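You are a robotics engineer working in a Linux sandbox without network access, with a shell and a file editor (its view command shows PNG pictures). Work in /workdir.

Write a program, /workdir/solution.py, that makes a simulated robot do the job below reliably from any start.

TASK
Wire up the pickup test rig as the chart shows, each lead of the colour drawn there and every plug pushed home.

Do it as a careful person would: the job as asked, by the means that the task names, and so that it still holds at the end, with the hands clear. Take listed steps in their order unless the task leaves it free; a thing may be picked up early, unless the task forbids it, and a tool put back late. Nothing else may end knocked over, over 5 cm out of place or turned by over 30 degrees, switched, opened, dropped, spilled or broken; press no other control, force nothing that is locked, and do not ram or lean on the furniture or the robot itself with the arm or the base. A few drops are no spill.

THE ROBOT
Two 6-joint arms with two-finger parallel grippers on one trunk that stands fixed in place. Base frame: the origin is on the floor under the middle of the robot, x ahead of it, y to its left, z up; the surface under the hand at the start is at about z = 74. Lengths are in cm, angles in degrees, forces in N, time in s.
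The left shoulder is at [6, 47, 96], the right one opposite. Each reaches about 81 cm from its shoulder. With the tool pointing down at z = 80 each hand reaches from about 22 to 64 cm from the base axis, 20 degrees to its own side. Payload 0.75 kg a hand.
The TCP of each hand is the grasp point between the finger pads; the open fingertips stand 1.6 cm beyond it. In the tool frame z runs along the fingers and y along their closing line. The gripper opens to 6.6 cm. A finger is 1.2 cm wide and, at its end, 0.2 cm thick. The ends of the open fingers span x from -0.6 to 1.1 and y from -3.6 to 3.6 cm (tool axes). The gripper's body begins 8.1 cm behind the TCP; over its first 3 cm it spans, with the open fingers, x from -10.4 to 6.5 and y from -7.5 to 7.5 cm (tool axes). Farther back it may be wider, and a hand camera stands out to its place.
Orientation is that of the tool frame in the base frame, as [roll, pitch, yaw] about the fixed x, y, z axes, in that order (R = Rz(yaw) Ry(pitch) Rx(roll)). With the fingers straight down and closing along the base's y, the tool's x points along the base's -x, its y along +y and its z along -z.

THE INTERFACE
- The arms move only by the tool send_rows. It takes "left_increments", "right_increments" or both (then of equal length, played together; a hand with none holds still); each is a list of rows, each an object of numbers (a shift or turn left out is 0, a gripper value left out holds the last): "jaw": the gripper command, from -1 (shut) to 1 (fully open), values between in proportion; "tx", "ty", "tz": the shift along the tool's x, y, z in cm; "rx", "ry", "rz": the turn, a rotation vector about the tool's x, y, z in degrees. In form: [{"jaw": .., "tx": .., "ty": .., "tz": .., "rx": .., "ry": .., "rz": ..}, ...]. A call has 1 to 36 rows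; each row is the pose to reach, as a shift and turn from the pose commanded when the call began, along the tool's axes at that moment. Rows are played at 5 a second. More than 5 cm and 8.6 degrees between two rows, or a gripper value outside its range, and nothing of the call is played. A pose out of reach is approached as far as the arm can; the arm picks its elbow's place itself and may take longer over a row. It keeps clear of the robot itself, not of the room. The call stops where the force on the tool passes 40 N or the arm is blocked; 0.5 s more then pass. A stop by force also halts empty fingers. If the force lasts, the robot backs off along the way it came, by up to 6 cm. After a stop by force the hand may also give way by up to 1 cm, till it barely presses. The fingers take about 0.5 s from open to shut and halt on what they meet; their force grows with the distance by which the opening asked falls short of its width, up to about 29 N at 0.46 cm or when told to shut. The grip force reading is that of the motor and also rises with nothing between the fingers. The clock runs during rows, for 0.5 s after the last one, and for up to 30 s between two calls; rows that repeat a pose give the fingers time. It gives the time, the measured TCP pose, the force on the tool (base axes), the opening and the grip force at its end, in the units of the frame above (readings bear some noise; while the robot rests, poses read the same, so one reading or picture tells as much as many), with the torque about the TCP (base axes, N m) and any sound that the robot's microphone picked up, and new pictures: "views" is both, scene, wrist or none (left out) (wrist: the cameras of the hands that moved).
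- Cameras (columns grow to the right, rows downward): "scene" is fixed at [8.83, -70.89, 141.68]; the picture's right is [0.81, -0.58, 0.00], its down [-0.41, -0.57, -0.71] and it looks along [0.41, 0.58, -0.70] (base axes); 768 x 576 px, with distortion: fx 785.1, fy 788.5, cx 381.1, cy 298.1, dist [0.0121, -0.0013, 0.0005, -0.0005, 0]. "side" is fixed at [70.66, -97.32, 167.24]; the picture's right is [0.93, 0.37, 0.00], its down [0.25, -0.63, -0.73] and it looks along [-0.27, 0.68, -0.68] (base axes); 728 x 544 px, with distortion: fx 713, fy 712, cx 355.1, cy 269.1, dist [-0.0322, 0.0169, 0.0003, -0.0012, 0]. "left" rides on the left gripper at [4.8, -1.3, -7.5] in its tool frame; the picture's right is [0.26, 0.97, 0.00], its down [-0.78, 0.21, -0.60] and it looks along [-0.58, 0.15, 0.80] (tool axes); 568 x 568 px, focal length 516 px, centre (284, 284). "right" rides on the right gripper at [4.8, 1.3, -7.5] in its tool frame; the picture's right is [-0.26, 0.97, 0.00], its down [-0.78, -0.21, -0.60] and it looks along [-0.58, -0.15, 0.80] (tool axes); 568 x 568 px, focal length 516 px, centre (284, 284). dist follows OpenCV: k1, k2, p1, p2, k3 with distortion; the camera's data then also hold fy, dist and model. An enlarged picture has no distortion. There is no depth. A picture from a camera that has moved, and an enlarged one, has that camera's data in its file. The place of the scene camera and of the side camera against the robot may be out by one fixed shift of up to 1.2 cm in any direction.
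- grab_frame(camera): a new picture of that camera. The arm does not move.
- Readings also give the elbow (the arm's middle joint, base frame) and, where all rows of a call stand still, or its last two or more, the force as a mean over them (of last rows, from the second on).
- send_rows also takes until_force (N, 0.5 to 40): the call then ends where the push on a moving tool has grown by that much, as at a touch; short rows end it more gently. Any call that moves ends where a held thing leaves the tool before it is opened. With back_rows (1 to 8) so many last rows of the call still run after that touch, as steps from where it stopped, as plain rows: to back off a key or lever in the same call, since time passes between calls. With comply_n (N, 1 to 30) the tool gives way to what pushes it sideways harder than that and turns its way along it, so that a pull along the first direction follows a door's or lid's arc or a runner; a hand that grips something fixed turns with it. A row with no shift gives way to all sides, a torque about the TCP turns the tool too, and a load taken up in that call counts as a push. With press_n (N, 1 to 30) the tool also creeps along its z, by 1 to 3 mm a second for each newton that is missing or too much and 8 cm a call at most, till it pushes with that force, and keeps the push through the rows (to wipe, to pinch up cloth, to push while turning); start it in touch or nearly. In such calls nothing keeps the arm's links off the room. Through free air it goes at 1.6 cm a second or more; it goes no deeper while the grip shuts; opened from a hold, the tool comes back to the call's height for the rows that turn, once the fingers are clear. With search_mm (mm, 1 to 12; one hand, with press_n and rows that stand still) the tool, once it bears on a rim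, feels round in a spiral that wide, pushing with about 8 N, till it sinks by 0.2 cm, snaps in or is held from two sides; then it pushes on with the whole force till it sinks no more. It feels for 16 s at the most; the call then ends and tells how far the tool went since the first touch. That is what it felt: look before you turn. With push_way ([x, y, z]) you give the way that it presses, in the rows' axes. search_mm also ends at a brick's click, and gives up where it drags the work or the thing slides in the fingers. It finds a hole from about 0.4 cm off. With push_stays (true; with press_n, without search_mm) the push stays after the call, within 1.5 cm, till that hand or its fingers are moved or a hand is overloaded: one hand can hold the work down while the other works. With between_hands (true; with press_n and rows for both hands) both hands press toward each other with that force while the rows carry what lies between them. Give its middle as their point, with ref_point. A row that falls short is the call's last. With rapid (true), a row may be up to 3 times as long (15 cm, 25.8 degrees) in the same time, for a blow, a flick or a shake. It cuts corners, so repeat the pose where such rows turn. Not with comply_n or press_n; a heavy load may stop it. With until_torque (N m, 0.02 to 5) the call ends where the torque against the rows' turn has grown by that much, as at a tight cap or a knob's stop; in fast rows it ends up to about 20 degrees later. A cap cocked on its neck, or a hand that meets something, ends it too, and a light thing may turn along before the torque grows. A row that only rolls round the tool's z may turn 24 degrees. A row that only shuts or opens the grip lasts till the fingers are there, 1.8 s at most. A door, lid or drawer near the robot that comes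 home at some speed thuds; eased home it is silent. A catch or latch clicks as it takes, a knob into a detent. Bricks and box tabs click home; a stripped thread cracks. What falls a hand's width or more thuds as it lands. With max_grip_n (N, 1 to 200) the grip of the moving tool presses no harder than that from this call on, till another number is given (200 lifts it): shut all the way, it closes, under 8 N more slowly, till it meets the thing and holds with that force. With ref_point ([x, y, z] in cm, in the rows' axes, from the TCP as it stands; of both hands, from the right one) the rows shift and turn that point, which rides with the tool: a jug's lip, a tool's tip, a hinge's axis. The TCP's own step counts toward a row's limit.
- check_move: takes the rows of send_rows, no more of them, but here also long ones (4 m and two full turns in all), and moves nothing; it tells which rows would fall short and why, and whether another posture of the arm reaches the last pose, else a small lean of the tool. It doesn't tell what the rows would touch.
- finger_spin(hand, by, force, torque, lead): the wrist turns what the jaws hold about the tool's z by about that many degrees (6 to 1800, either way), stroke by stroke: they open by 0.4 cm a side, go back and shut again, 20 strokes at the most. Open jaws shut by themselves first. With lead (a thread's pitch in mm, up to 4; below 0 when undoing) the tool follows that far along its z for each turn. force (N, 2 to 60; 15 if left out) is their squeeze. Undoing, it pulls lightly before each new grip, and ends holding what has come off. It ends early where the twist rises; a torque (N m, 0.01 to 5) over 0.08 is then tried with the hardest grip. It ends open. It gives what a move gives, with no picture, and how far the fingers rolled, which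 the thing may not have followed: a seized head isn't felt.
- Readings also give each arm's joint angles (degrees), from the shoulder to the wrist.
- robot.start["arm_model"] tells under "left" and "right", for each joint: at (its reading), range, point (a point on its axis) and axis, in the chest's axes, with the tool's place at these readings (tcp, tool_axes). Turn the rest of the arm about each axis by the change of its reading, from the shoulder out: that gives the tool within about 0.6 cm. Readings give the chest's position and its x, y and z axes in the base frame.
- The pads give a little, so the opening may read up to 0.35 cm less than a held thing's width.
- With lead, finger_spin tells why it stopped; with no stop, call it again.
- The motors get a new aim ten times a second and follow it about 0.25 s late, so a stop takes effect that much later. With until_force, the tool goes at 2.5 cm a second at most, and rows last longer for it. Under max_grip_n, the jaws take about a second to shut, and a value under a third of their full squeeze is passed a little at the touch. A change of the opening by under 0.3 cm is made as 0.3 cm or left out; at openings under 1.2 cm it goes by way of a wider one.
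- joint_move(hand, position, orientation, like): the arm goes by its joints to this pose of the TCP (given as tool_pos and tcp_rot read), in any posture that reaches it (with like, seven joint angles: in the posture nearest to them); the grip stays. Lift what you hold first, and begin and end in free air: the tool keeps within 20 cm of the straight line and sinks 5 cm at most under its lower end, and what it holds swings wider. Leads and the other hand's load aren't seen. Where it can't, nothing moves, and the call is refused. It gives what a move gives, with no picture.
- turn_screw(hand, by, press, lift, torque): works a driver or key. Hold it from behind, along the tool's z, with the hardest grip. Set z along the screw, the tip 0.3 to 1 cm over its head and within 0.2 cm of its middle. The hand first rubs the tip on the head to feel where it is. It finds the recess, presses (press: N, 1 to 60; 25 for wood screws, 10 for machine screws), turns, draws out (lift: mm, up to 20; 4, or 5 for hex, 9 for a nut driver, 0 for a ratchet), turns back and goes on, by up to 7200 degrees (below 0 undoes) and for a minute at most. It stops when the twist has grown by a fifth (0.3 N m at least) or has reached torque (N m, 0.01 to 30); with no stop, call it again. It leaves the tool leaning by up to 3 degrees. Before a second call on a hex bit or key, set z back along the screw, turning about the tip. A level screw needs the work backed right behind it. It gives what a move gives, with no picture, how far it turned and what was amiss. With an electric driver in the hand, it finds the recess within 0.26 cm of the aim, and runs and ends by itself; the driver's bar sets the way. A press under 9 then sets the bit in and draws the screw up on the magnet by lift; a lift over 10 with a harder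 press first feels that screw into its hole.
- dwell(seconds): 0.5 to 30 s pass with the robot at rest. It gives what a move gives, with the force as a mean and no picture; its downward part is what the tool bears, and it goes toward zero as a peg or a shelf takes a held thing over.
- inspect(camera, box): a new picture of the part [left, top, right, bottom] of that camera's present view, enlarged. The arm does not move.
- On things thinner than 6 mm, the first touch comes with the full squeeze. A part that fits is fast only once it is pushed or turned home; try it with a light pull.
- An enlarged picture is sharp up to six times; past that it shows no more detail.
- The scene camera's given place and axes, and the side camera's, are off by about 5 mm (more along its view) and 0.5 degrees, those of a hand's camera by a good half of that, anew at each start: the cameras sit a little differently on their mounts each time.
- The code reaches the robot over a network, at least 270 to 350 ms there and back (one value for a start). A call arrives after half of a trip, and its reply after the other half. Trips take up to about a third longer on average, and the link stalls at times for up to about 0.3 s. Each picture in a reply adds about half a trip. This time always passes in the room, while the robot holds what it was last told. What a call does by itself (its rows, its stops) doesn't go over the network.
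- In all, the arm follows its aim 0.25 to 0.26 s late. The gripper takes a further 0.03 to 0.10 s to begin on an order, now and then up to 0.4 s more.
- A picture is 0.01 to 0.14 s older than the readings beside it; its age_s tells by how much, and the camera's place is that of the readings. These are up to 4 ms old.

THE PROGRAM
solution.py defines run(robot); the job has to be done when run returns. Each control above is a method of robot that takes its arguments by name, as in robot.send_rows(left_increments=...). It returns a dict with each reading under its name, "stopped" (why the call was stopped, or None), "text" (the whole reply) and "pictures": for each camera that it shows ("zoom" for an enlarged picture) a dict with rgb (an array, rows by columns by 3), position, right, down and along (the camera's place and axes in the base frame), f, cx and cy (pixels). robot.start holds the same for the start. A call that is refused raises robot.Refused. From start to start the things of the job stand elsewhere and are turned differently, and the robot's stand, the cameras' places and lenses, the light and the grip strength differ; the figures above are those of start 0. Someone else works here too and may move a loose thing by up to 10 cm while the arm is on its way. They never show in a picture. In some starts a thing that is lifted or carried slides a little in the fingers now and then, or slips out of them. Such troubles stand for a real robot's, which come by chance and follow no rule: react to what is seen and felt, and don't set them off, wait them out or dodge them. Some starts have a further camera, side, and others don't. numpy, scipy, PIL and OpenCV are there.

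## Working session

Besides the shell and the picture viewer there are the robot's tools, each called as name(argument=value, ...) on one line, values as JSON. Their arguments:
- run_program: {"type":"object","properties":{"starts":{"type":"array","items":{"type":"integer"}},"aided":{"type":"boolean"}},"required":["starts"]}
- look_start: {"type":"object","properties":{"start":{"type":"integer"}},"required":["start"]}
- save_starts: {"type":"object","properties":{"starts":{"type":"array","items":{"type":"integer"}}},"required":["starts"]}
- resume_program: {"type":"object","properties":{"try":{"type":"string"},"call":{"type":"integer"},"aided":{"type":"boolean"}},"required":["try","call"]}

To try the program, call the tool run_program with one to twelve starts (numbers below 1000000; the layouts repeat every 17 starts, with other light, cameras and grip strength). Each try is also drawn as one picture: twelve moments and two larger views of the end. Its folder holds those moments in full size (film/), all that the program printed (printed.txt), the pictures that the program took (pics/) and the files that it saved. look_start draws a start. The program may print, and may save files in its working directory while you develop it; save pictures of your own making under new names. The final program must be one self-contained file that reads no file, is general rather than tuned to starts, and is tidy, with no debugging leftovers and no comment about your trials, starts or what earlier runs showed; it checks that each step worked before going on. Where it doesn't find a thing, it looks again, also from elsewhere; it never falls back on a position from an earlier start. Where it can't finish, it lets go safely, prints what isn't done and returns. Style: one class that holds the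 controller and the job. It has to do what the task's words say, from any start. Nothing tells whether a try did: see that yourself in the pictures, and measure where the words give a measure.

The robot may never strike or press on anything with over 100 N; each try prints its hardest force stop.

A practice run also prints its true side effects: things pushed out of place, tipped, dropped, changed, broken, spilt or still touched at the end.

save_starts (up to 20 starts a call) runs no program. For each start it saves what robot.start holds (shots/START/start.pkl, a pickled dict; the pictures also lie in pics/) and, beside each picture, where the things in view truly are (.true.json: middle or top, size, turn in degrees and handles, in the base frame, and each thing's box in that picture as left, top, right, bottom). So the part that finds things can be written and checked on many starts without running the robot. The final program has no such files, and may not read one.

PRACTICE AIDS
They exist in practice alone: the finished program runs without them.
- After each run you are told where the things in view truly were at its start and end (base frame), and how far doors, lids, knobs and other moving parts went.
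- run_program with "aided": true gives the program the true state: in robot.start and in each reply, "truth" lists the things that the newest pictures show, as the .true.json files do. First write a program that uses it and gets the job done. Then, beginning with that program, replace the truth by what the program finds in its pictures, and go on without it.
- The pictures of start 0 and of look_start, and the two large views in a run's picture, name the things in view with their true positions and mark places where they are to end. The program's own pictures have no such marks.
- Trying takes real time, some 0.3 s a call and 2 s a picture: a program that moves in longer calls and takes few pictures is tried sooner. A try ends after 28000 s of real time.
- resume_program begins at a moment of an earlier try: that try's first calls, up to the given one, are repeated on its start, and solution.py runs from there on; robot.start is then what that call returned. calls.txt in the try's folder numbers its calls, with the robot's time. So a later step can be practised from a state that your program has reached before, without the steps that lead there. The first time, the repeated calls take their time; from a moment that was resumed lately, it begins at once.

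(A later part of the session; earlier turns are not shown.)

View /workdir/view/a.png

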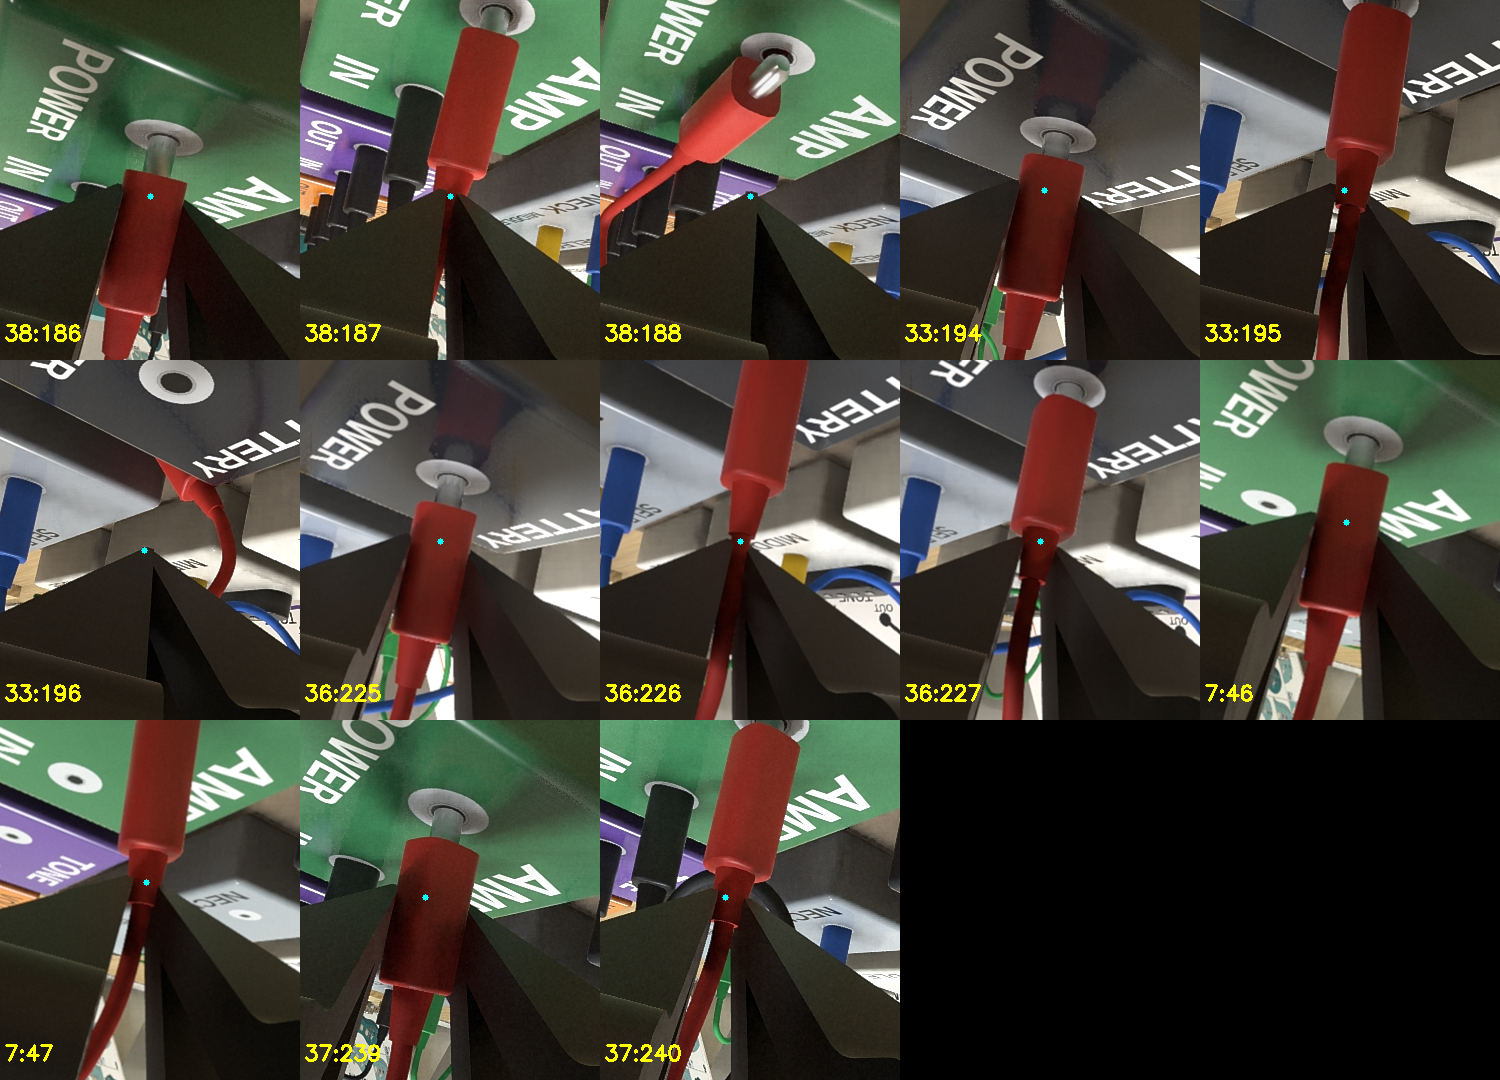

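```bash
cd /workdir/src; wc -l *.py; cat a_base.py
```

```text
   266 a_base.py
   365 b_vision.py
     5 build.py
   956 c_class.py
    57 d_dev.py
     8 ed.py
     6 off.py
    22 t1.py
    23 t2.py
     6 t3.py
     7 t4.py
    15 t5.py
    23 t6.py
    15 t7.py
    18 t8.py
    10 t9.py
     4 x_full.py
    10 x_look.py
    27 x_sab.py
    12 x_tmp.py
    12 x_tone.py
    18 x_unplug.py
    11 x_watch.py
    18 x_yel.py
  1914 total
"""Wires up the pickup test rig with two arms.

For each lead one hand picks up a plug, and the other pinches the cord near the second plug, so that this hangs
ready. The first hand puts its plug in, takes the hanging one and puts that in too. The hand cameras find the things
and check the steps; a hole is found by sight and touch, and a plug is home when it has snapped in.
Lengths are in cm, angles in degrees, forces in N.
"""
import re
from contextlib import suppress
from functools import partial
from itertools import product
from types import SimpleNamespace

import cv2
import numpy as np
from scipy.ndimage import maximum_filter
from scipy.optimize import least_squares
from scipy.spatial.transform import Rotation

# The chart: colour, the two sockets, and the hand on whose side they lie. Far sockets come first.
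CHART = [('yellow', 'middle pickup', 'selector middle', 'left'),
         ('blue', 'neck pickup', 'selector neck', 'left'),
         ('green', 'bridge pickup', 'selector bridge', 'right'),
         ('black', 'tone out', 'amp in', 'left'),
         ('black', 'tone in', 'volume out', 'right'),
         ('black', 'selector out', 'volume in', 'right'),
         ('red', 'battery', 'amp power', 'left')]
PIN = {'yellow': 1.4, 'blue': 1.4, 'green': 1.4, 'black': 1.4, 'red': 1.0}
BODY = 1.3  # half the length of a plug's body

# The rig, from its middle. A box is its x, y, half length, half width and top.
TABLE, TOP = 74.0, 78.2
SOCKETS = {'neck pickup': (10.6, 11), 'middle pickup': (10.6, 0), 'bridge pickup': (10.6, -11),
           'selector neck': (0, 3.6), 'selector middle': (0, -1.2), 'selector bridge': (0, -6),
           'selector out': (0, -12), 'battery': (0, 12.5), 'amp power': (-10.8, 13.4), 'amp in': (-10.8, 8.6),
           'tone out': (-10.8, 2.4), 'tone in': (-10.8, -2.4), 'volume out': (-10.8, -8.6), 'volume in': (-10.8, -13.4)}
BOXES = [(0, 0, 16.5, 17.5, 75.2), (0, -4.4, 3.5, 10.9, TOP), (0, 12.5, 3.5, 3.1, TOP)] + [
    (x, y, length, width, top) for y in (-11, 0, 11)
    for x, length, width, top in ((-10.5, 3.6, 4.7, TOP), (10.8, 3.7, 4.7, TOP), (13.5, .9, 3.6, TOP + 1))]

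# The arms. Joint vectors leave out the third reading, which never moves.
SIDE = {'left': 1, 'right': -1}
OTHER = {'left': 'right', 'right': 'left'}
SHOULDER = {'left': np.array([6, 47, 96.]), 'right': np.array([6, -47, 96.])}
FACING = {'left': -70, 'right': 70}  # the azimuth in which a hand points when it works with the other one
SENSE = {'left': np.array([-1, 1, 1, -1, 1, -1]), 'right': np.ones(6)}
UPPER_ARM, FOREARM, HAND_LENGTH = np.array([5.955, 0, 30]), 30.0, 19.975
LOWEST, HIGHEST = np.array([-171, -100, 6, -171, -101, -171]), np.array([171, 67.5, 174, 171, 122, 171])
NEUTRAL = np.array([0, 0, 0, 0, 60, 0])
STIFFNESS = np.array([1.8, 5.3, 4.6, 1, 1, .5])  # N m for each degree between command and joint
FRICTION = np.array([.1, .68, .42, .2, .22, .25])  # degrees that a moving joint trails its command
SAG = np.array([0, -.14, -.11, -.8, -.3, 0])  # degrees of command for each N m of weight
DOWNWARD = np.array([1, 1, -1, 0, 0, 0])  # the way that the big joints slide in a stroke
LIKELY_ERRORS = np.array([.5, .25, .25, 3, 3, 3,  # of the joints' readings
                          .25, .25, .25, .3, .3, .3,  # of the camera's mount: turn and shift
                          .3, .3, .7, 3, 3, 1])  # of the arm's stand against the rig
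STEEP = (-25, -15, -5, 5, 15)  # tilts of the tool at which its camera looks down

# Pushes on a plug: the force, by how much the hand rocks, and a force to the side.
FIRST_PUSHES = ((6, 0), (9, 0), (9, -3), (9, 3), (11, -3))
BODY_PUSHES = ((12, 0, 0), (15, 0, 0), (17, -2.5, 0), (18, 0, 0), (18, 2.5, 0), (20, -2.5, 0), (20, 0, 2), (20, 0, -2),
               (22, -2.5, 0), (22, 2.5, 0), (24, 0, 0))
SLEEVE_PUSHES = ((5, 0, 0), (10, 0, 0), (15, 0, 0), (18, -2.5, 0), (21, 0, 0), (21, 2.5, 0), (21, 0, 2), (21, 0, -2))
PULLS = (3, 6, 9, 12, 15, 18, 20, 22, 24, 26, 28, 30, 30)

# Places in the tool frame. A plug is held at TILT to the fingers, its pin on the camera's side; a cord at CORD_TILT.
TILT, CORD_TILT, OPEN = 50, 70, 6.6
GRASP, TABLE_GRASP = np.array([.05, 0, 1]), np.array([.15, 0, 1.25])
PINCH, CORNER = np.array([.2, 0, .4]), np.array([.75, 0, 1.55])
FINGER = ((1.65, -.3, .88, .3), (-1.5, -1, 1.55, 1.3), (-5, -1.6, 2.4, 3.5))  # z, span of x, thickness
HAND = np.array([p for x0, x1, y, z0, z1 in ((-3, 3, 7.6, -11.1, -8.1), (-10.4, 6.5, 2.3, -12, -8.1),
                                             (-1.5, 2, 4.2, -8.1, -4.5), (-3.5, 3.5, 3.5, -20, -12))
                 for p in product(np.linspace(x0, x1, 8), np.linspace(-y, y, 7), (z0, z1))])
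UP, ACROSS, LEVEL = np.array([0, 0, 1.]), np.array([0, 1., 0]), np.array([1, 1, 0.])


# ---------------------------------------------------------------- geometry

def length(v):
    return np.linalg.norm(v, axis=-1)


def unit(v):
    return np.asarray(v, float) / length(v)[..., None]


def turn(degrees):
    """The rotation matrix of a rotation vector."""
    return cv2.Rodrigues(np.radians(np.asarray(degrees, float)))[0]


def pose(R=np.eye(3), p=(0, 0, 0)):
    T = np.eye(4)
    T[:3, :3], T[:3, 3] = R, p
    return T


def inverse(T):
    return pose(T[:3, :3].T, -T[:3, :3].T @ T[:3, 3])


def moved(T, points):
    return np.asarray(points) @ T[:3, :3].T + T[:3, 3]


def twist(A, B):
    """The shift and the turn that lead from pose A to pose B."""
    return np.r_[B[:3, 3] - A[:3, 3], Rotation.from_matrix(B[:3, :3] @ A[:3, :3].T).as_rotvec(degrees=True)]


def heading(azimuth):
    return turn(UP * azimuth)[:, 0]


def azimuth_of(d):
    return np.degrees(np.arctan2(d[1], d[0]))


def tilt_of(axis):
    return np.degrees(np.arctan2(axis[0], axis[2]))


def lean(azimuth, tilt):
    """The tool points toward the azimuth, by tilt from straight down; above 0 the camera is underneath."""
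    return turn(UP * azimuth) @ turn(ACROSS * -tilt) @ np.diag([-1., 1, -1])


def grasp_frame(axis, closing, tilt=TILT):
    """The tool's orientation that has a thing's axis at this tilt to the fingers and closes across it."""
    closing = unit(closing - axis * (closing @ axis))
    return np.c_[np.cross(closing, axis), closing, axis] @ turn(ACROSS * -tilt)


def taking(axis, azimuth, slant):
    """The tool's orientation toward the azimuth in which it takes a hanging plug, rolled by at least this slant."""
    across = heading(azimuth + 90)
    aside = axis @ across
    return grasp_frame(unit(axis + across * np.copysign(max(np.radians(slant) - abs(aside), 0), aside)), across)


def upright(axis, azimuth):
    """The tool's orientation toward the azimuth that has this axis of the tool frame point straight down."""
    across = unit(np.cross(UP, axis))
    return lean(azimuth, 90) @ np.array([axis, across, np.cross(axis, across)])


def slant_of(axis):
    return np.degrees(np.arccos(-axis[2]))


def square_to(axis):
    """Two directions at right angles to each other and to the axis."""
    return np.linalg.svd(axis[None])[2][1:]


def grid(centre, half, step):
    spans = [c + np.arange(-(h // step), h // step + 1) * step for c, h in zip(centre, half)]
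    return np.stack(np.meshgrid(*spans), -1).reshape(-1, 3)


def between(points, at, places):
    """Linear interpolation between the rows of points, which stand at these places."""
    return np.array([np.interp(at, places, column) for column in np.transpose(points)]).T


def finger_points(width):
    """Points on the surface of both fingers at this opening."""
    slices = between(FINGER, np.linspace(0, 2, 7), range(3))
    return np.array([(x, side * (width / 2 + y), z) for side in (-1, 1) for z, x0, x1, thick in slices
                     for x in (x0, x1) for y in (-.04, thick)])


# ---------------------------------------------------------------- the arm's model

def links(hand, q):
    """The joints' axes, a point on each, and the tool's pose."""
    frames = [np.eye(3)]
    for angle, axis in zip(q * SENSE[hand], (UP, ACROSS, ACROSS, UP, ACROSS, UP)):
        frames.append(frames[-1] @ turn(axis * angle))
    axes = np.array([R[:, k] for R, k in zip(frames, (2, 1, 1, 2, 1, 2))]) * SENSE[hand][:, None]
    elbow = SHOULDER[hand] + frames[2] @ UPPER_ARM
    wrist = elbow + frames[3][:, 2] * FOREARM
    return axes, np.repeat([SHOULDER[hand], elbow, wrist], 2, 0), pose(frames[6], wrist + frames[6][:, 2] * HAND_LENGTH)


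def forward(hand, q):
    return links(hand, q)[2]


def postures(hand, T):
    """Both postures of the wrist that give this pose, and how far the wrist is from the shoulder."""
    w = T[:3, 3] - HAND_LENGTH * T[:3, 2] - SHOULDER[hand]
    upper, crook = length(UPPER_ARM), np.arctan2(UPPER_ARM[0], UPPER_ARM[2])
    bend = np.arccos(np.clip((w @ w - upper ** 2 - FOREARM ** 2) / (2 * upper * FOREARM), -1, 1))
    rise = np.arctan2(length(w[:2]), w[2]) - np.arctan2(FOREARM * np.sin(bend), upper + FOREARM * np.cos(bend))
    arm = np.degrees([np.arctan2(w[1], w[0]), rise - crook, bend + crook])
    W = (turn(UP * arm[0]) @ turn(ACROSS * (arm[1] + arm[2]))).T @ T[:3, :3]
    wrist = np.degrees([np.arctan2(W[1, 2], W[0, 2]), np.arccos(np.clip(W[2, 2], -1, 1)),
                        np.arctan2(W[2, 1], -W[2, 0])])
    flipped = (wrist * [1, -1, 1] + [0, 180, 0]) % 360 - 180
    return [np.r_[arm, end] * SENSE[hand] for end in (wrist, flipped)], length(w)


def jacobian(hand, q, point=(0, 0, 0)):
    """The shift of a point of the tool, and the tool's turn, for a degree of each joint."""
    axes, pivots, T = links(hand, q)
    return np.r_[np.radians(np.cross(axes, moved(T, point) - pivots)).T, axes.T]


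def sag(hand, q):
    """What the command has to add to a posture for the arm's own weight."""
    axes, pivots, T = links(hand, q)
    shoulder, elbow, wrist = pivots[::2]
    masses = [(.8, shoulder + .7 * (elbow - shoulder), 1), (.35, elbow + .35 * (wrist - elbow), 2),
              (.42, elbow + .83 * (wrist - elbow), 3), (.75, moved(T, [-.7, 0, -.53 * HAND_LENGTH]), 5)]
    torque = sum((np.cross(place - pivots, -UP * 9.81 * kg) * axes).sum(1) * (np.arange(6) <= last)
                 for kg, place, last in masses)
    return SAG * torque / 100


def strain(hand, q, point, force):
    """What the command has to add to a posture for this point of the tool to push with this force."""
    return np.degrees(jacobian(hand, q, point)[:3].T @ force) / 100 / STIFFNESS


def platform_gap(hand, q):
    """How far the hand stays from the robot's own platform."""
    x, _, z = moved(forward(hand, q), HAND).T
    return np.maximum(x - 17.2, z - 83.5).min()


def offset(x):
    return pose(turn(x[:3]), x[3:])


def stand(errors):
    """The small motion that takes an arm's own frame into that of the rig."""
    middle = pose(p=(45, 0, TOP))
    return middle @ offset(errors[12:]) @ inverse(middle)


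def true_camera(hand, view, errors):
    return stand(errors) @ forward(hand, view.q + errors[:6]) @ view.mount @ offset(errors[6:12])


def row(hand, start, q):
    """The row that leads from one joint command to another."""
    step = twist(pose(), inverse(forward(hand, start)) @ forward(hand, q))
    return dict(zip(('tx', 'ty', 'tz', 'rx', 'ry', 'rz'), step.tolist()))


def rows_needed(hand, path, pace):
    """The share of a row that each step of a path takes, at this many cm to a row."""
    poses = [forward(hand, q) for q in path]
    steps = np.array([twist(A, B) for A, B in zip(poses, poses[1:])])
    return np.max([length(steps[:, :3]) / pace, length(steps[:, 3:]) / 7.5, abs(np.diff(path, axis=0)).max(1) / 12], 0)


def paced(paths, pace):
    """The hands' paths, which run in step, cut into rows that begin and end gently."""
    paths = {hand: between(path, np.linspace(0, 1, 61), np.linspace(0, 1, len(path))) for hand, path in paths.items()}
    marks = np.r_[0, np.cumsum(np.max([rows_needed(hand, path, pace) for hand, path in paths.items()], 0) + 1e-6)]
    cuts = np.linspace(0, marks[-1], int(marks[-1]) + 2)[1:]
    if len(cuts) > 2:
        cuts = np.r_[cuts[0] / 2, cuts[:-1], (cuts[-2] + 2 * cuts[-1]) / 3, cuts[-1]]
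    return {hand: between(path, cuts, marks) for hand, path in paths.items()}
```

```bash
cd /workdir/src; sed -n 1,420p c_class.py
```

```text
# ---------------------------------------------------------------- the controller and the job

class Wiring:
    """Drives both arms and does the job. A step that did not work raises RuntimeError."""

    def __init__(self, robot):
        self.robot, self.reading = robot, {}
        # An arm's grasp is 'plug', 'cord' or None; its plug is the pose of the nearest plug in the tool frame.
        # Askew marks a hold that is no good for plugging in.
        self.arms = {hand: SimpleNamespace(bias=np.zeros(6), way=np.zeros(6), errors=np.zeros(18), tips=np.zeros(3),
                                           sightings=[], wood=None, grasp=None, plug=None, askew=False)
                     for hand in SIDE}
        self.read(robot.start)
        for hand, arm in self.arms.items():
            arm.command = arm.q + sag(hand, arm.q)
            arm.mounts = [inverse(forward(hand, arm.q)) @ make_view(robot.start['pictures'][hand]).T]
        self.rig = self.lead = None
        self.holes = {}  # sockets with a plug in them, and where their holes were felt
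        self.home = set()  # those whose plug has snapped in
        self.lanes = {}  # for each hand, the x at which it last took a lead off the table
        self.snapped = False

    # ------------------------------------------------------------ readings

    def call(self, control, **arguments):
        reply = getattr(self.robot, control)(**arguments)
        for sound in re.findall(r'\b(?:snap|pop)\b', reply['text']):
            self.snapped = sound == 'snap'
        if 'time' in reply:
            self.read(reply)
        return reply

    def read(self, reply):
        """Keeps the readings. The joint angles are made finer by the tool's pose."""
        self.reading = reply
        weights = np.repeat([100, 30], 3)
        for hand, arm in self.arms.items():
            q = np.delete(reply[hand + '_joint angles'], 2)
            R = Rotation.from_euler('xyz', reply[hand + '_tcp_rot'], degrees=True).as_matrix()
            miss = twist(forward(hand, q), pose(R, reply[hand + '_tool_pos']))
            arm.q = q + np.linalg.lstsq(np.r_[jacobian(hand, q) * weights[:, None], 30 * np.eye(6)],
                                        np.r_[miss * weights, np.zeros(6)], rcond=None)[0]
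            arm.width, arm.squeeze = reply[hand + '_gripper_width'], reply[hand + '_grip_force']

    def tool(self, hand, q=None):
        """The true pose of the tool, now or in another posture."""
        arm = self.arms[hand]
        return stand(arm.errors) @ forward(hand, (arm.q if q is None else q) + arm.errors[:6]) @ pose(p=arm.tips)

    def at(self, hand, point=GRASP):
        return moved(self.tool(hand), point)

    def look(self, hand, reply=None):
        """What a hand's camera sees, with the true poses of the camera and the tool."""
        arm = self.arms[hand]
        view = make_view((reply or self.call('grab_frame', camera=hand))['pictures'][hand])
        view.q, view.mount = arm.q, inverse(forward(hand, arm.q)) @ view.T
        view.width, view.wood = arm.width, arm.wood
        arm.mounts.append(view.mount)
        view.T = true_camera(hand, view, arm.errors)
        view.tool = view.T @ inverse(np.median(arm.mounts, 0) @ offset(arm.errors[6:12])) @ pose(p=arm.tips)
        self.keep(view, hand)  #dev
        return view

    def check(self, hand):
        """Makes sure that the hand has the plug or the cord that it took."""
        arm, grasp = self.arms[hand], self.arms[hand].grasp
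        if grasp == 'plug' and .8 < arm.width < 1.5 and arm.squeeze > 8:
            return
        if grasp == 'cord' and arm.width < .8 and cord_in_fingers(self.look(hand), self.lead.colour) > .45:
            return
        arm.grasp = None
        raise RuntimeError(f'the {hand} hand does not have the {grasp}')

    # ------------------------------------------------------------ planning

    def socket(self, name):
        return np.r_[self.rig + SOCKETS[name], TOP]

    def sockets(self):
        return np.array([self.socket(name) for name in SOCKETS])

    def clearance(self, points):
        """How far points stay from the rig, its plugs and the chart. The table may be touched."""
        (x, y), z = (points[:, :2] - self.rig).T, points[:, 2]
        boxes = BOXES + [(*SOCKETS[name], .7, .7, TOP + 4) for name in self.holes]
        gaps = [np.max([abs(x - bx) - dx, abs(y - by) - dy, z - top], 0) for bx, by, dx, dy, top in boxes]
        chart = np.max([(16 + (z - TABLE) / 2 - x) * .9, abs(y) - 21, z - 102], 0)
        return np.min(gaps + [chart, z - TABLE + 1])

    def solve(self, hand, R, p, point=GRASP, near=None, reach=59.8, gap=.5):
        """The posture that brings a point of the tool to p, or None."""
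        arm = self.arms[hand]
        qs, stretch = postures(hand, inverse(stand(arm.errors)) @ pose(R, p - R @ (point + arm.tips)))
        qs = [q for q in qs - arm.errors[:6] if 15 < stretch < reach and (q > LOWEST).all() and (q < HIGHEST).all()]
        near = arm.q if near is None else near
        q = min(qs, key=lambda q: abs(q - near) @ [0, 0, 0, 1, 1, .5], default=None)
        return q if qs and platform_gap(hand, q) > gap else None

    def place(self, hand, q, p, point, elbow=24):
        """Posture q with its three big joints turned so that a point of the tool is at p, or as near to it as the
        least bend of the elbow allows."""
        q = q.copy()
        for _ in range(8):
            miss = p - moved(self.tool(hand, q), point)
            if length(miss) < .002:
                break
            J = jacobian(hand, q, point)[:3, :3]
            q[:3] += np.linalg.solve(J.T @ J + 1e-4 * np.eye(3), J.T @ miss).clip(-12, 12)
            q[2] = max(q[2], elbow)
        return q

    def within_reach(self, hand, R, p, point=GRASP):
        """p, drawn toward the shoulder till the hand reaches it."""
        while self.solve(hand, R, p, point, reach=59) is None and length((p - SHOULDER[hand]) * LEVEL) > 50:
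            p = p - unit((p - SHOULDER[hand]) * LEVEL) / 2
        return p

    def route(self, hand, goal, point=GRASP, via=(), turned_at=1):
        """Postures up to the goal: a point of the tool goes straight from via to via while the wrist turns evenly."""
        start = q = self.arms[hand].q
        corners = np.array([self.at(hand, point), *via, moved(self.tool(hand, goal), point)])
        marks = np.r_[0, np.cumsum(length(np.diff(corners, axis=0)) + 1e-6)]
        count = int(max(marks[-1] / 1.5, abs(goal - start)[3:].max() / 4 / turned_at, 1))
        path = []
        for part in np.arange(1, count) / count:
            wrist = (start + (goal - start) * min(part / turned_at, 1))[3:]
            q = self.place(hand, np.r_[q[:3], wrist], between(corners, part * marks[-1], marks), point)
            path.append(q)
        return path + [goal]

    def path(self, hand, R, p, point=GRASP, via=(), near=None, turned_at=1):
        goal = self.solve(hand, R, p, point, near)
        if goal is None:
            raise RuntimeError(f'the {hand} hand does not reach that far')
        return self.route(hand, goal, point, via, turned_at)

    # ------------------------------------------------------------ moving

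    def play(self, commands, width=None, hold=1, **options):
        """Sends each hand's joint commands as rows."""
        commands = {hand: [*path] + [path[-1]] * hold for hand, path in commands.items()}
        jaw = {} if width is None else {'jaw': 2 * width / OPEN - 1}
        for start in range(0, len(next(iter(commands.values()))), 36):
            parts = {hand: path[start:start + 36] for hand, path in commands.items()}
            reply = self.call('send_rows', **options, **{
                hand + '_increments': [{**row(hand, self.arms[hand].command, q), **jaw} for q in part]
                for hand, part in parts.items()})
            cut = reply['stopped'] or 'out of reach' in reply['text']
            for hand, part in parts.items():
                self.arms[hand].command = self.arms[hand].q if cut else part[-1]
            if reply['stopped']:
                raise RuntimeError(reply['stopped'])
            if cut:
                break
        return reply

    def steer(self, hand, commands):
        """Plays commands one to a row, with more rows where a step is too long."""
        rows = []
        for a, b in zip([self.arms[hand].command, *commands], commands):
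            rows += list(np.linspace(a, b, int(rows_needed(hand, [a, b], 3.5)[0]) + 2)[1:])
        self.play({hand: rows})

    def travel(self, paths, width=None, pace=3.5, hold=1, **options):
        """Takes the hands along their postures. Commands lead by the sag and the friction; the rest is learned."""
        commands, moving = {}, {}
        for hand, path in paths.items():
            arm = self.arms[hand]
            last, led = arm.q, []
            for q in path:
                moves = abs(q - last) > [.02, .03, .03, .25, .15, .25]
                arm.way, last = np.where(moves, np.sign(q - last), arm.way), np.where(moves, q, last)
                led.append(q + sag(hand, q) + arm.way * FRICTION + arm.bias)
            moving[hand] = last != arm.q
            commands[hand] = np.where(moving[hand], [arm.command, *led], arm.command)
        reply = self.play(paced(commands, pace), width, hold, **options)
        for hand, path in paths.items():
            arm = self.arms[hand]
            if abs(arm.q - path[-1]).max() < 6 and 'out of reach' not in reply['text']:
                rest = arm.command - arm.q - sag(hand, arm.q) - arm.way * FRICTION
                arm.bias = np.where(moving[hand], rest.clip(-1, 1), arm.bias)
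        return reply

    def goto(self, hand, R, p, point=GRASP, via=(), near=None, turned_at=1, **options):
        return self.travel({hand: self.path(hand, R, p, point, via, near, turned_at)}, **options)

    def swing_to(self, hand, goal, **options):
        """Goes by the joints, high above the table."""
        q = self.arms[hand].q
        return self.travel({hand: np.linspace(q, goal, int(abs(goal - q).max() / 4) + 2)[1:]}, **options)

    def shift(self, hand, step, **options):
        goal = self.place(hand, self.arms[hand].q, self.at(hand) + step, GRASP, 32)
        self.travel({hand: self.route(hand, goal)}, **options)

    def settle(self, hand, p, point, tolerance, tries=2):
        for _ in range(tries):
            if length(p - self.at(hand, point)) > tolerance:
                self.travel({hand: [self.place(hand, self.arms[hand].q, p, point)]})

    def grip(self, hand, width):
        self.play({hand: [self.arms[hand].command]}, width, 2)
        return self.arms[hand].width

    def bear(self, hand, q, point=GRASP, force=0 * UP):
        """Takes posture q and pushes there with this force."""
        arm = self.arms[hand]
        arm.way = np.sign(q - arm.q) * (abs(q - arm.q) > .1)
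        command = q + sag(hand, q) + arm.bias + arm.way * FRICTION + strain(hand, q, point, force)
        self.steer(hand, np.linspace(arm.command, command, 4)[1:])

    def ease(self, hand):
        self.bear(hand, self.arms[hand].q)

    def park(self, hand):
        goal = self.solve(hand, lean(0, 0), np.array([36, 62 * SIDE[hand], 104]), near=NEUTRAL)
        for _ in range(3):
            self.swing_to(hand, goal, pace=4.5)
            if abs(self.arms[hand].q - goal).max() < 10:
                return
        raise RuntimeError(f'the {hand} arm does not get out of the way')

    def let_go(self, hand):
        """Opens, and draws the fingers back the way they point."""
        self.arms[hand].grasp = None
        self.grip(hand, 3)
        back = -self.tool(hand)[:3, 2]
        self.shift(hand, back * 6)
        self.shift(hand, back * LEVEL * 8 + UP * np.clip(106 - self.at(hand)[2], 0, 20))

    def withdraw(self, hand):
        if abs(self.at(hand)[1]) < 55 or self.at(hand)[2] < 100:
            self.let_go(hand)
            self.park(hand)

    def make_way(self, hand, p):
        """Takes the other hand away if it is near the place where this one is to work."""
        if (self.at(OTHER[hand]) - p)[1] * SIDE[hand] > -27:
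            self.withdraw(OTHER[hand])

    # ------------------------------------------------------------ getting to know the rig and the arms

    def rig_in(self, view):
        """The rig's middle as this view has it, or None."""
        rough = rough_rig(view)
        spots, sockets = empty_sockets(view, rough), np.array([(*rough + p, TOP) for p in SOCKETS.values()])
        known, seen = match_sockets(view, sockets, spots, 3)
        say('rig', rough, len(known))  #dev
        return rough + (hit(view, spots[seen, :2], TOP) - sockets[known]).mean(0)[:2] if len(known) > 4 else None

    def find_rig(self):
        """Finds the rig roughly: in the fixed cameras, or else in those of the hands."""
        cameras = [name for name in ('scene', 'side') if name in self.robot.start['pictures']]
        places = [self.rig_in(make_view(self.call('grab_frame', camera=name)['pictures'][name])) for name in cameras]
        for hand, x in product(SIDE, (42, 35)):
            if all(place is None for place in places):
                view = self.view_of(hand, np.array([x, 4 * SIDE[hand], TOP]), 42, 0, STEEP)
                places.append(view and self.rig_in(view))
                self.park(hand)
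        places = [place for place in places if place is not None]
        if not places:
            raise RuntimeError('the rig is not to be seen')
        self.rig = np.mean(places, 0)

    def view_of(self, hand, aim, distance, swivel, tilts):
        """Looks at the aim, with the first of these tilts that the arm reaches."""
        mount = self.arms[hand].mounts[0]
        for tilt in tilts:
            R = lean(azimuth_of(aim - SHOULDER[hand]) + swivel * SIDE[hand], tilt)
            q = self.solve(hand, R, aim, moved(mount, UP * distance), NEUTRAL, 58.5)
            if q is not None:
                return self.look(hand, self.swing_to(hand, q, width=OPEN, hold=2, views='wrist'))
        return None

    def fit_errors(self, hand):
        """Fits the errors of the joints, of the camera's mount and of the arm's stand to the sockets seen so far."""
        arm, sockets = self.arms[hand], self.sockets()

        def misses(errors):
            pixels = np.concatenate([project(view, sockets[known], true_camera(hand, view, errors)) - spots
                                     for view, known, spots in arm.sightings]).ravel()
            return np.r_[np.sign(pixels) * np.sqrt(8 * np.log1p(pixels ** 2 / 2)), errors / LIKELY_ERRORS]

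        arm.errors = least_squares(misses, arm.errors, method='lm').x

    def calibrate(self, hand):
        """Looks at the empty sockets from many sides, and at the hand's own fingertips."""
        arm, middle, views = self.arms[hand], np.r_[self.rig, TOP], []
        nearer = unit((SHOULDER[hand] - middle) * LEVEL)
        for swivel, tilt in ((0, 0), (-50, -12), (-100, -28), (0, 18), (50, -12), (100, -28), (25, 8), (-25, 8)):
            view = next(filter(None, (self.view_of(hand, middle + nearer * back, 27, swivel, [tilt])
                                      for back in range(2, 15, 3))), None)
            if view:
                views.append(view)
                spots = empty_sockets(view, self.rig)
                known, seen = match_sockets(view, self.sockets(), spots, 14 if not arm.sightings else 9 if len(arm.sightings) < 3 else 4)
                say('  learn', hand, view.n, len(known))  #dev
                if len(known) > 3:
                    arm.sightings.append((view, known, spots[seen, :2]))
                    self.fit_errors(hand)
            if len(arm.sightings) == 6:
                break
        if len(arm.sightings) < 4:
            raise RuntimeError(f'the {hand} camera does not find the sockets')
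        beside = np.r_[self.rig + (0, 27 * SIDE[hand]), TABLE]
        views = [self.view_of(hand, beside + (dx, 0, 0), 34, 0, STEEP) for dx in (-6, 6)] + views
        arm.wood, arm.tips = wood_colour(views[:2]), fingertip_shift(views)
        say('tips', hand, arm.tips, 'errors', arm.errors)  #dev

    def prepare(self):
        for hand, arm in self.arms.items():
            self.park(hand)
            T = forward(hand, arm.command)
            self.call('joint_move', hand=hand, position=T[:3, 3].tolist(), like=np.insert(arm.command, 2, 0).tolist(),
                      orientation=Rotation.from_matrix(T[:3, :3]).as_euler('xyz', degrees=True).tolist())
        self.find_rig()
        for hand in SIDE:
            self.calibrate(hand)
            self.park(hand)
        shift = np.mean([arm.errors[15:17] for arm in self.arms.values()], 0)
        self.rig -= shift
        for arm in self.arms.values():
            arm.errors[15:17] -= shift
        say('rig', self.rig, shift)  #dev

    # ------------------------------------------------------------ picking a lead up

    def search_table(self, hand, out):
        """The plugs of the lead's colour that lie on the table on this hand's side."""
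        aims = [np.r_[self.rig + (dx, out * SIDE[hand]), TABLE] for dx in (-13, 0, 13)]
        self.make_way(hand, aims[1])
        views = list(filter(None, (self.view_of(hand, aim, 34, 0, STEEP) for aim in aims)))
        points = grid(np.r_[self.rig + (2, 33 * SIDE[hand]), TABLE + .6], (29, 15, 0), .3)
        say('  table views', [v.n for v in views])  #dev
        return find_plugs(views, self.lead.colour, points[points[:, 0] > 19.5], FLAT_AXES, .5, FLAT) if views else []

    def views_of_rig(self):
        """Both hands in turn look down on the rig."""
        views = []
        for hand in SIDE:
            self.withdraw(OTHER[hand])
            aims = [np.r_[self.rig + (dx, dy * SIDE[hand]), TOP] for dx, dy in ((-9, 10), (9, 10), (7, -3), (-7, -3))]
            views += filter(None, (self.view_of(hand, aim, 34, 0, STEEP) for aim in aims))
            self.park(hand)
        say('  rig views', [v.n for v in views])  #dev
        return views

    def search_rig(self):
        """The loose plugs of the lead's colour on the rig or beside it, however they lie."""
        points = grid(np.r_[self.rig, TABLE + 5], (24, 22, 4.4), .4)
        points = points[points[:, 0] > 22]
        if self.lead.colour == 'black':
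            x, y = (points[:, :2] - self.rig).T
            points = points[(abs(x - 13.5) > 1.8) | (abs(y) > 15.5)]  # the pickups' bars are black too
        for hole in self.holes.values():
            points = points[length((points - hole) * [1, 1, .3]) > 1.2]
        return find_plugs(self.views_of_rig(), self.lead.colour, points, ALL_AXES, .42)

    def hold_for(self, hand, plug):
        """The best way for a hand to come down on a lying plug: its cost and the tool's orientation. The hand may
        come askew, since the shutting fingers turn the plug. A hold that is no good for plugging in costs more."""
        ways = []
        for skew, roll, tilt in product(range(-35, 36, 5), range(0, 360, 5), range(TILT, 131, 20)):
            along = turn(UP * skew) @ plug.axis
            closing = turn(along * roll) @ unit(np.cross(along, UP) + 1e-6)
            if abs(closing[2]) < .4:
                detour = 4 * (hand == self.lead.helper) + (6 + tilt / 30) * (tilt != TILT)
                ways.append((abs(skew) / 10 + abs(closing[2]) * 16 + detour, grasp_frame(along, closing, tilt)))
        for cost, R in sorted(ways, key=lambda way: way[0]):
            T = pose(R, plug.middle - R @ TABLE_GRASP)
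            if (all(self.solve(hand, R, plug.middle + UP * z, TABLE_GRASP, reach=59.3) is not None for z in (0, 6))
                    and self.clearance(moved(T, HAND)) > .8
                    and self.clearance(moved(T, finger_points(2.2)) + UP * .65) > 0):
                return cost, R
        return np.inf, None

    def opening_for(self, view, plug, closing):
        """How wide to open, and how far to go aside, so that the fingers take this plug but no neighbour."""
        faces = dict.fromkeys((-1, 1), 1.7 if self.clearance(plug.middle[None]) > 1.5 else 1.2)
        points = grid(plug.middle, (4, 4, 0), .25)
        for other in [other for colour in PIN for other in find_plugs([view], colour, points, FLAT_AXES, .45, FLAT)]:
            gap = (other.middle - plug.middle) @ closing
            if abs(gap) > .8 and abs((other.middle - plug.middle) @ plug.axis) < 2.5:
                faces[np.sign(gap)] = min(faces[np.sign(gap)], max(.6, abs(gap) / 2 - .1))
        return faces[1] + faces[-1], closing * (faces[1] - faces[-1]) / 2

    def shut(self, hand, grasp, plug):
        """Takes a plug or its cord, and keeps where the plug is in the tool frame."""
        arm, tool = self.arms[hand], self.tool(hand)
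        middle, axis = moved(inverse(tool), plug.middle), plug.axis @ tool[:3, :3]
        self.grip(hand, 0)
        if grasp == 'plug':
            middle, axis = middle * [1, 0, 1], unit(axis * [1, 0, 1])
            arm.askew = abs(tilt_of(axis) - TILT) > 13
        arm.grasp, arm.plug = grasp, SimpleNamespace(middle=middle, axis=axis)

    def pick(self, hand, plug):
        """Looks at a lying plug from close by, comes down till the fingertips bear lightly, and lifts it."""
        width, aside, toward_camera = 3.4, 0, unit(self.arms[hand].mounts[0][:3, 3] * [1, 0, 1])
        for lift in (6, 2.5):
            R = self.hold_for(hand, plug)[1]
            if R is None:
                raise RuntimeError('the plug lies out of reach')
            way = dict(via=[plug.middle + UP * 16], near=NEUTRAL, turned_at=.7) if lift == 6 else {}
            p = self.within_reach(hand, R, plug.middle + aside + unit(UP + R @ toward_camera) * lift, TABLE_GRASP)
            view = self.look(hand, self.goto(hand, R, p, TABLE_GRASP, **way, width=width, hold=2, views='wrist'))
            axes = [turn(UP * angle) @ plug.axis for angle in range(-45, 46, 15)]
            found = find_plugs([view], self.lead.colour, grid(plug.middle, (1.7, 1.7, 0), .2), axes, .4, FLAT)
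            say('  pick view', view.n, [(p.middle - plug.middle, round(p.score, 2)) for p in found])  #dev
            if not found:
                raise RuntimeError('the plug is no longer there')
            plug = max(found, key=lambda other: other.score - .2 * length(other.middle - plug.middle))
            if lift == 6:
                width, aside = self.opening_for(view, plug, unit(R[:, 1] * LEVEL))
        aim = plug.middle - plug.axis * .1 + aside
        self.settle(hand, aim + UP, TABLE_GRASP, .1)
        self.settle(hand, aim, TABLE_GRASP, .15, 1)
        self.bear(hand, self.place(hand, self.arms[hand].q, aim - UP * .3, TABLE_GRASP), TABLE_GRASP, -3 * UP)
```

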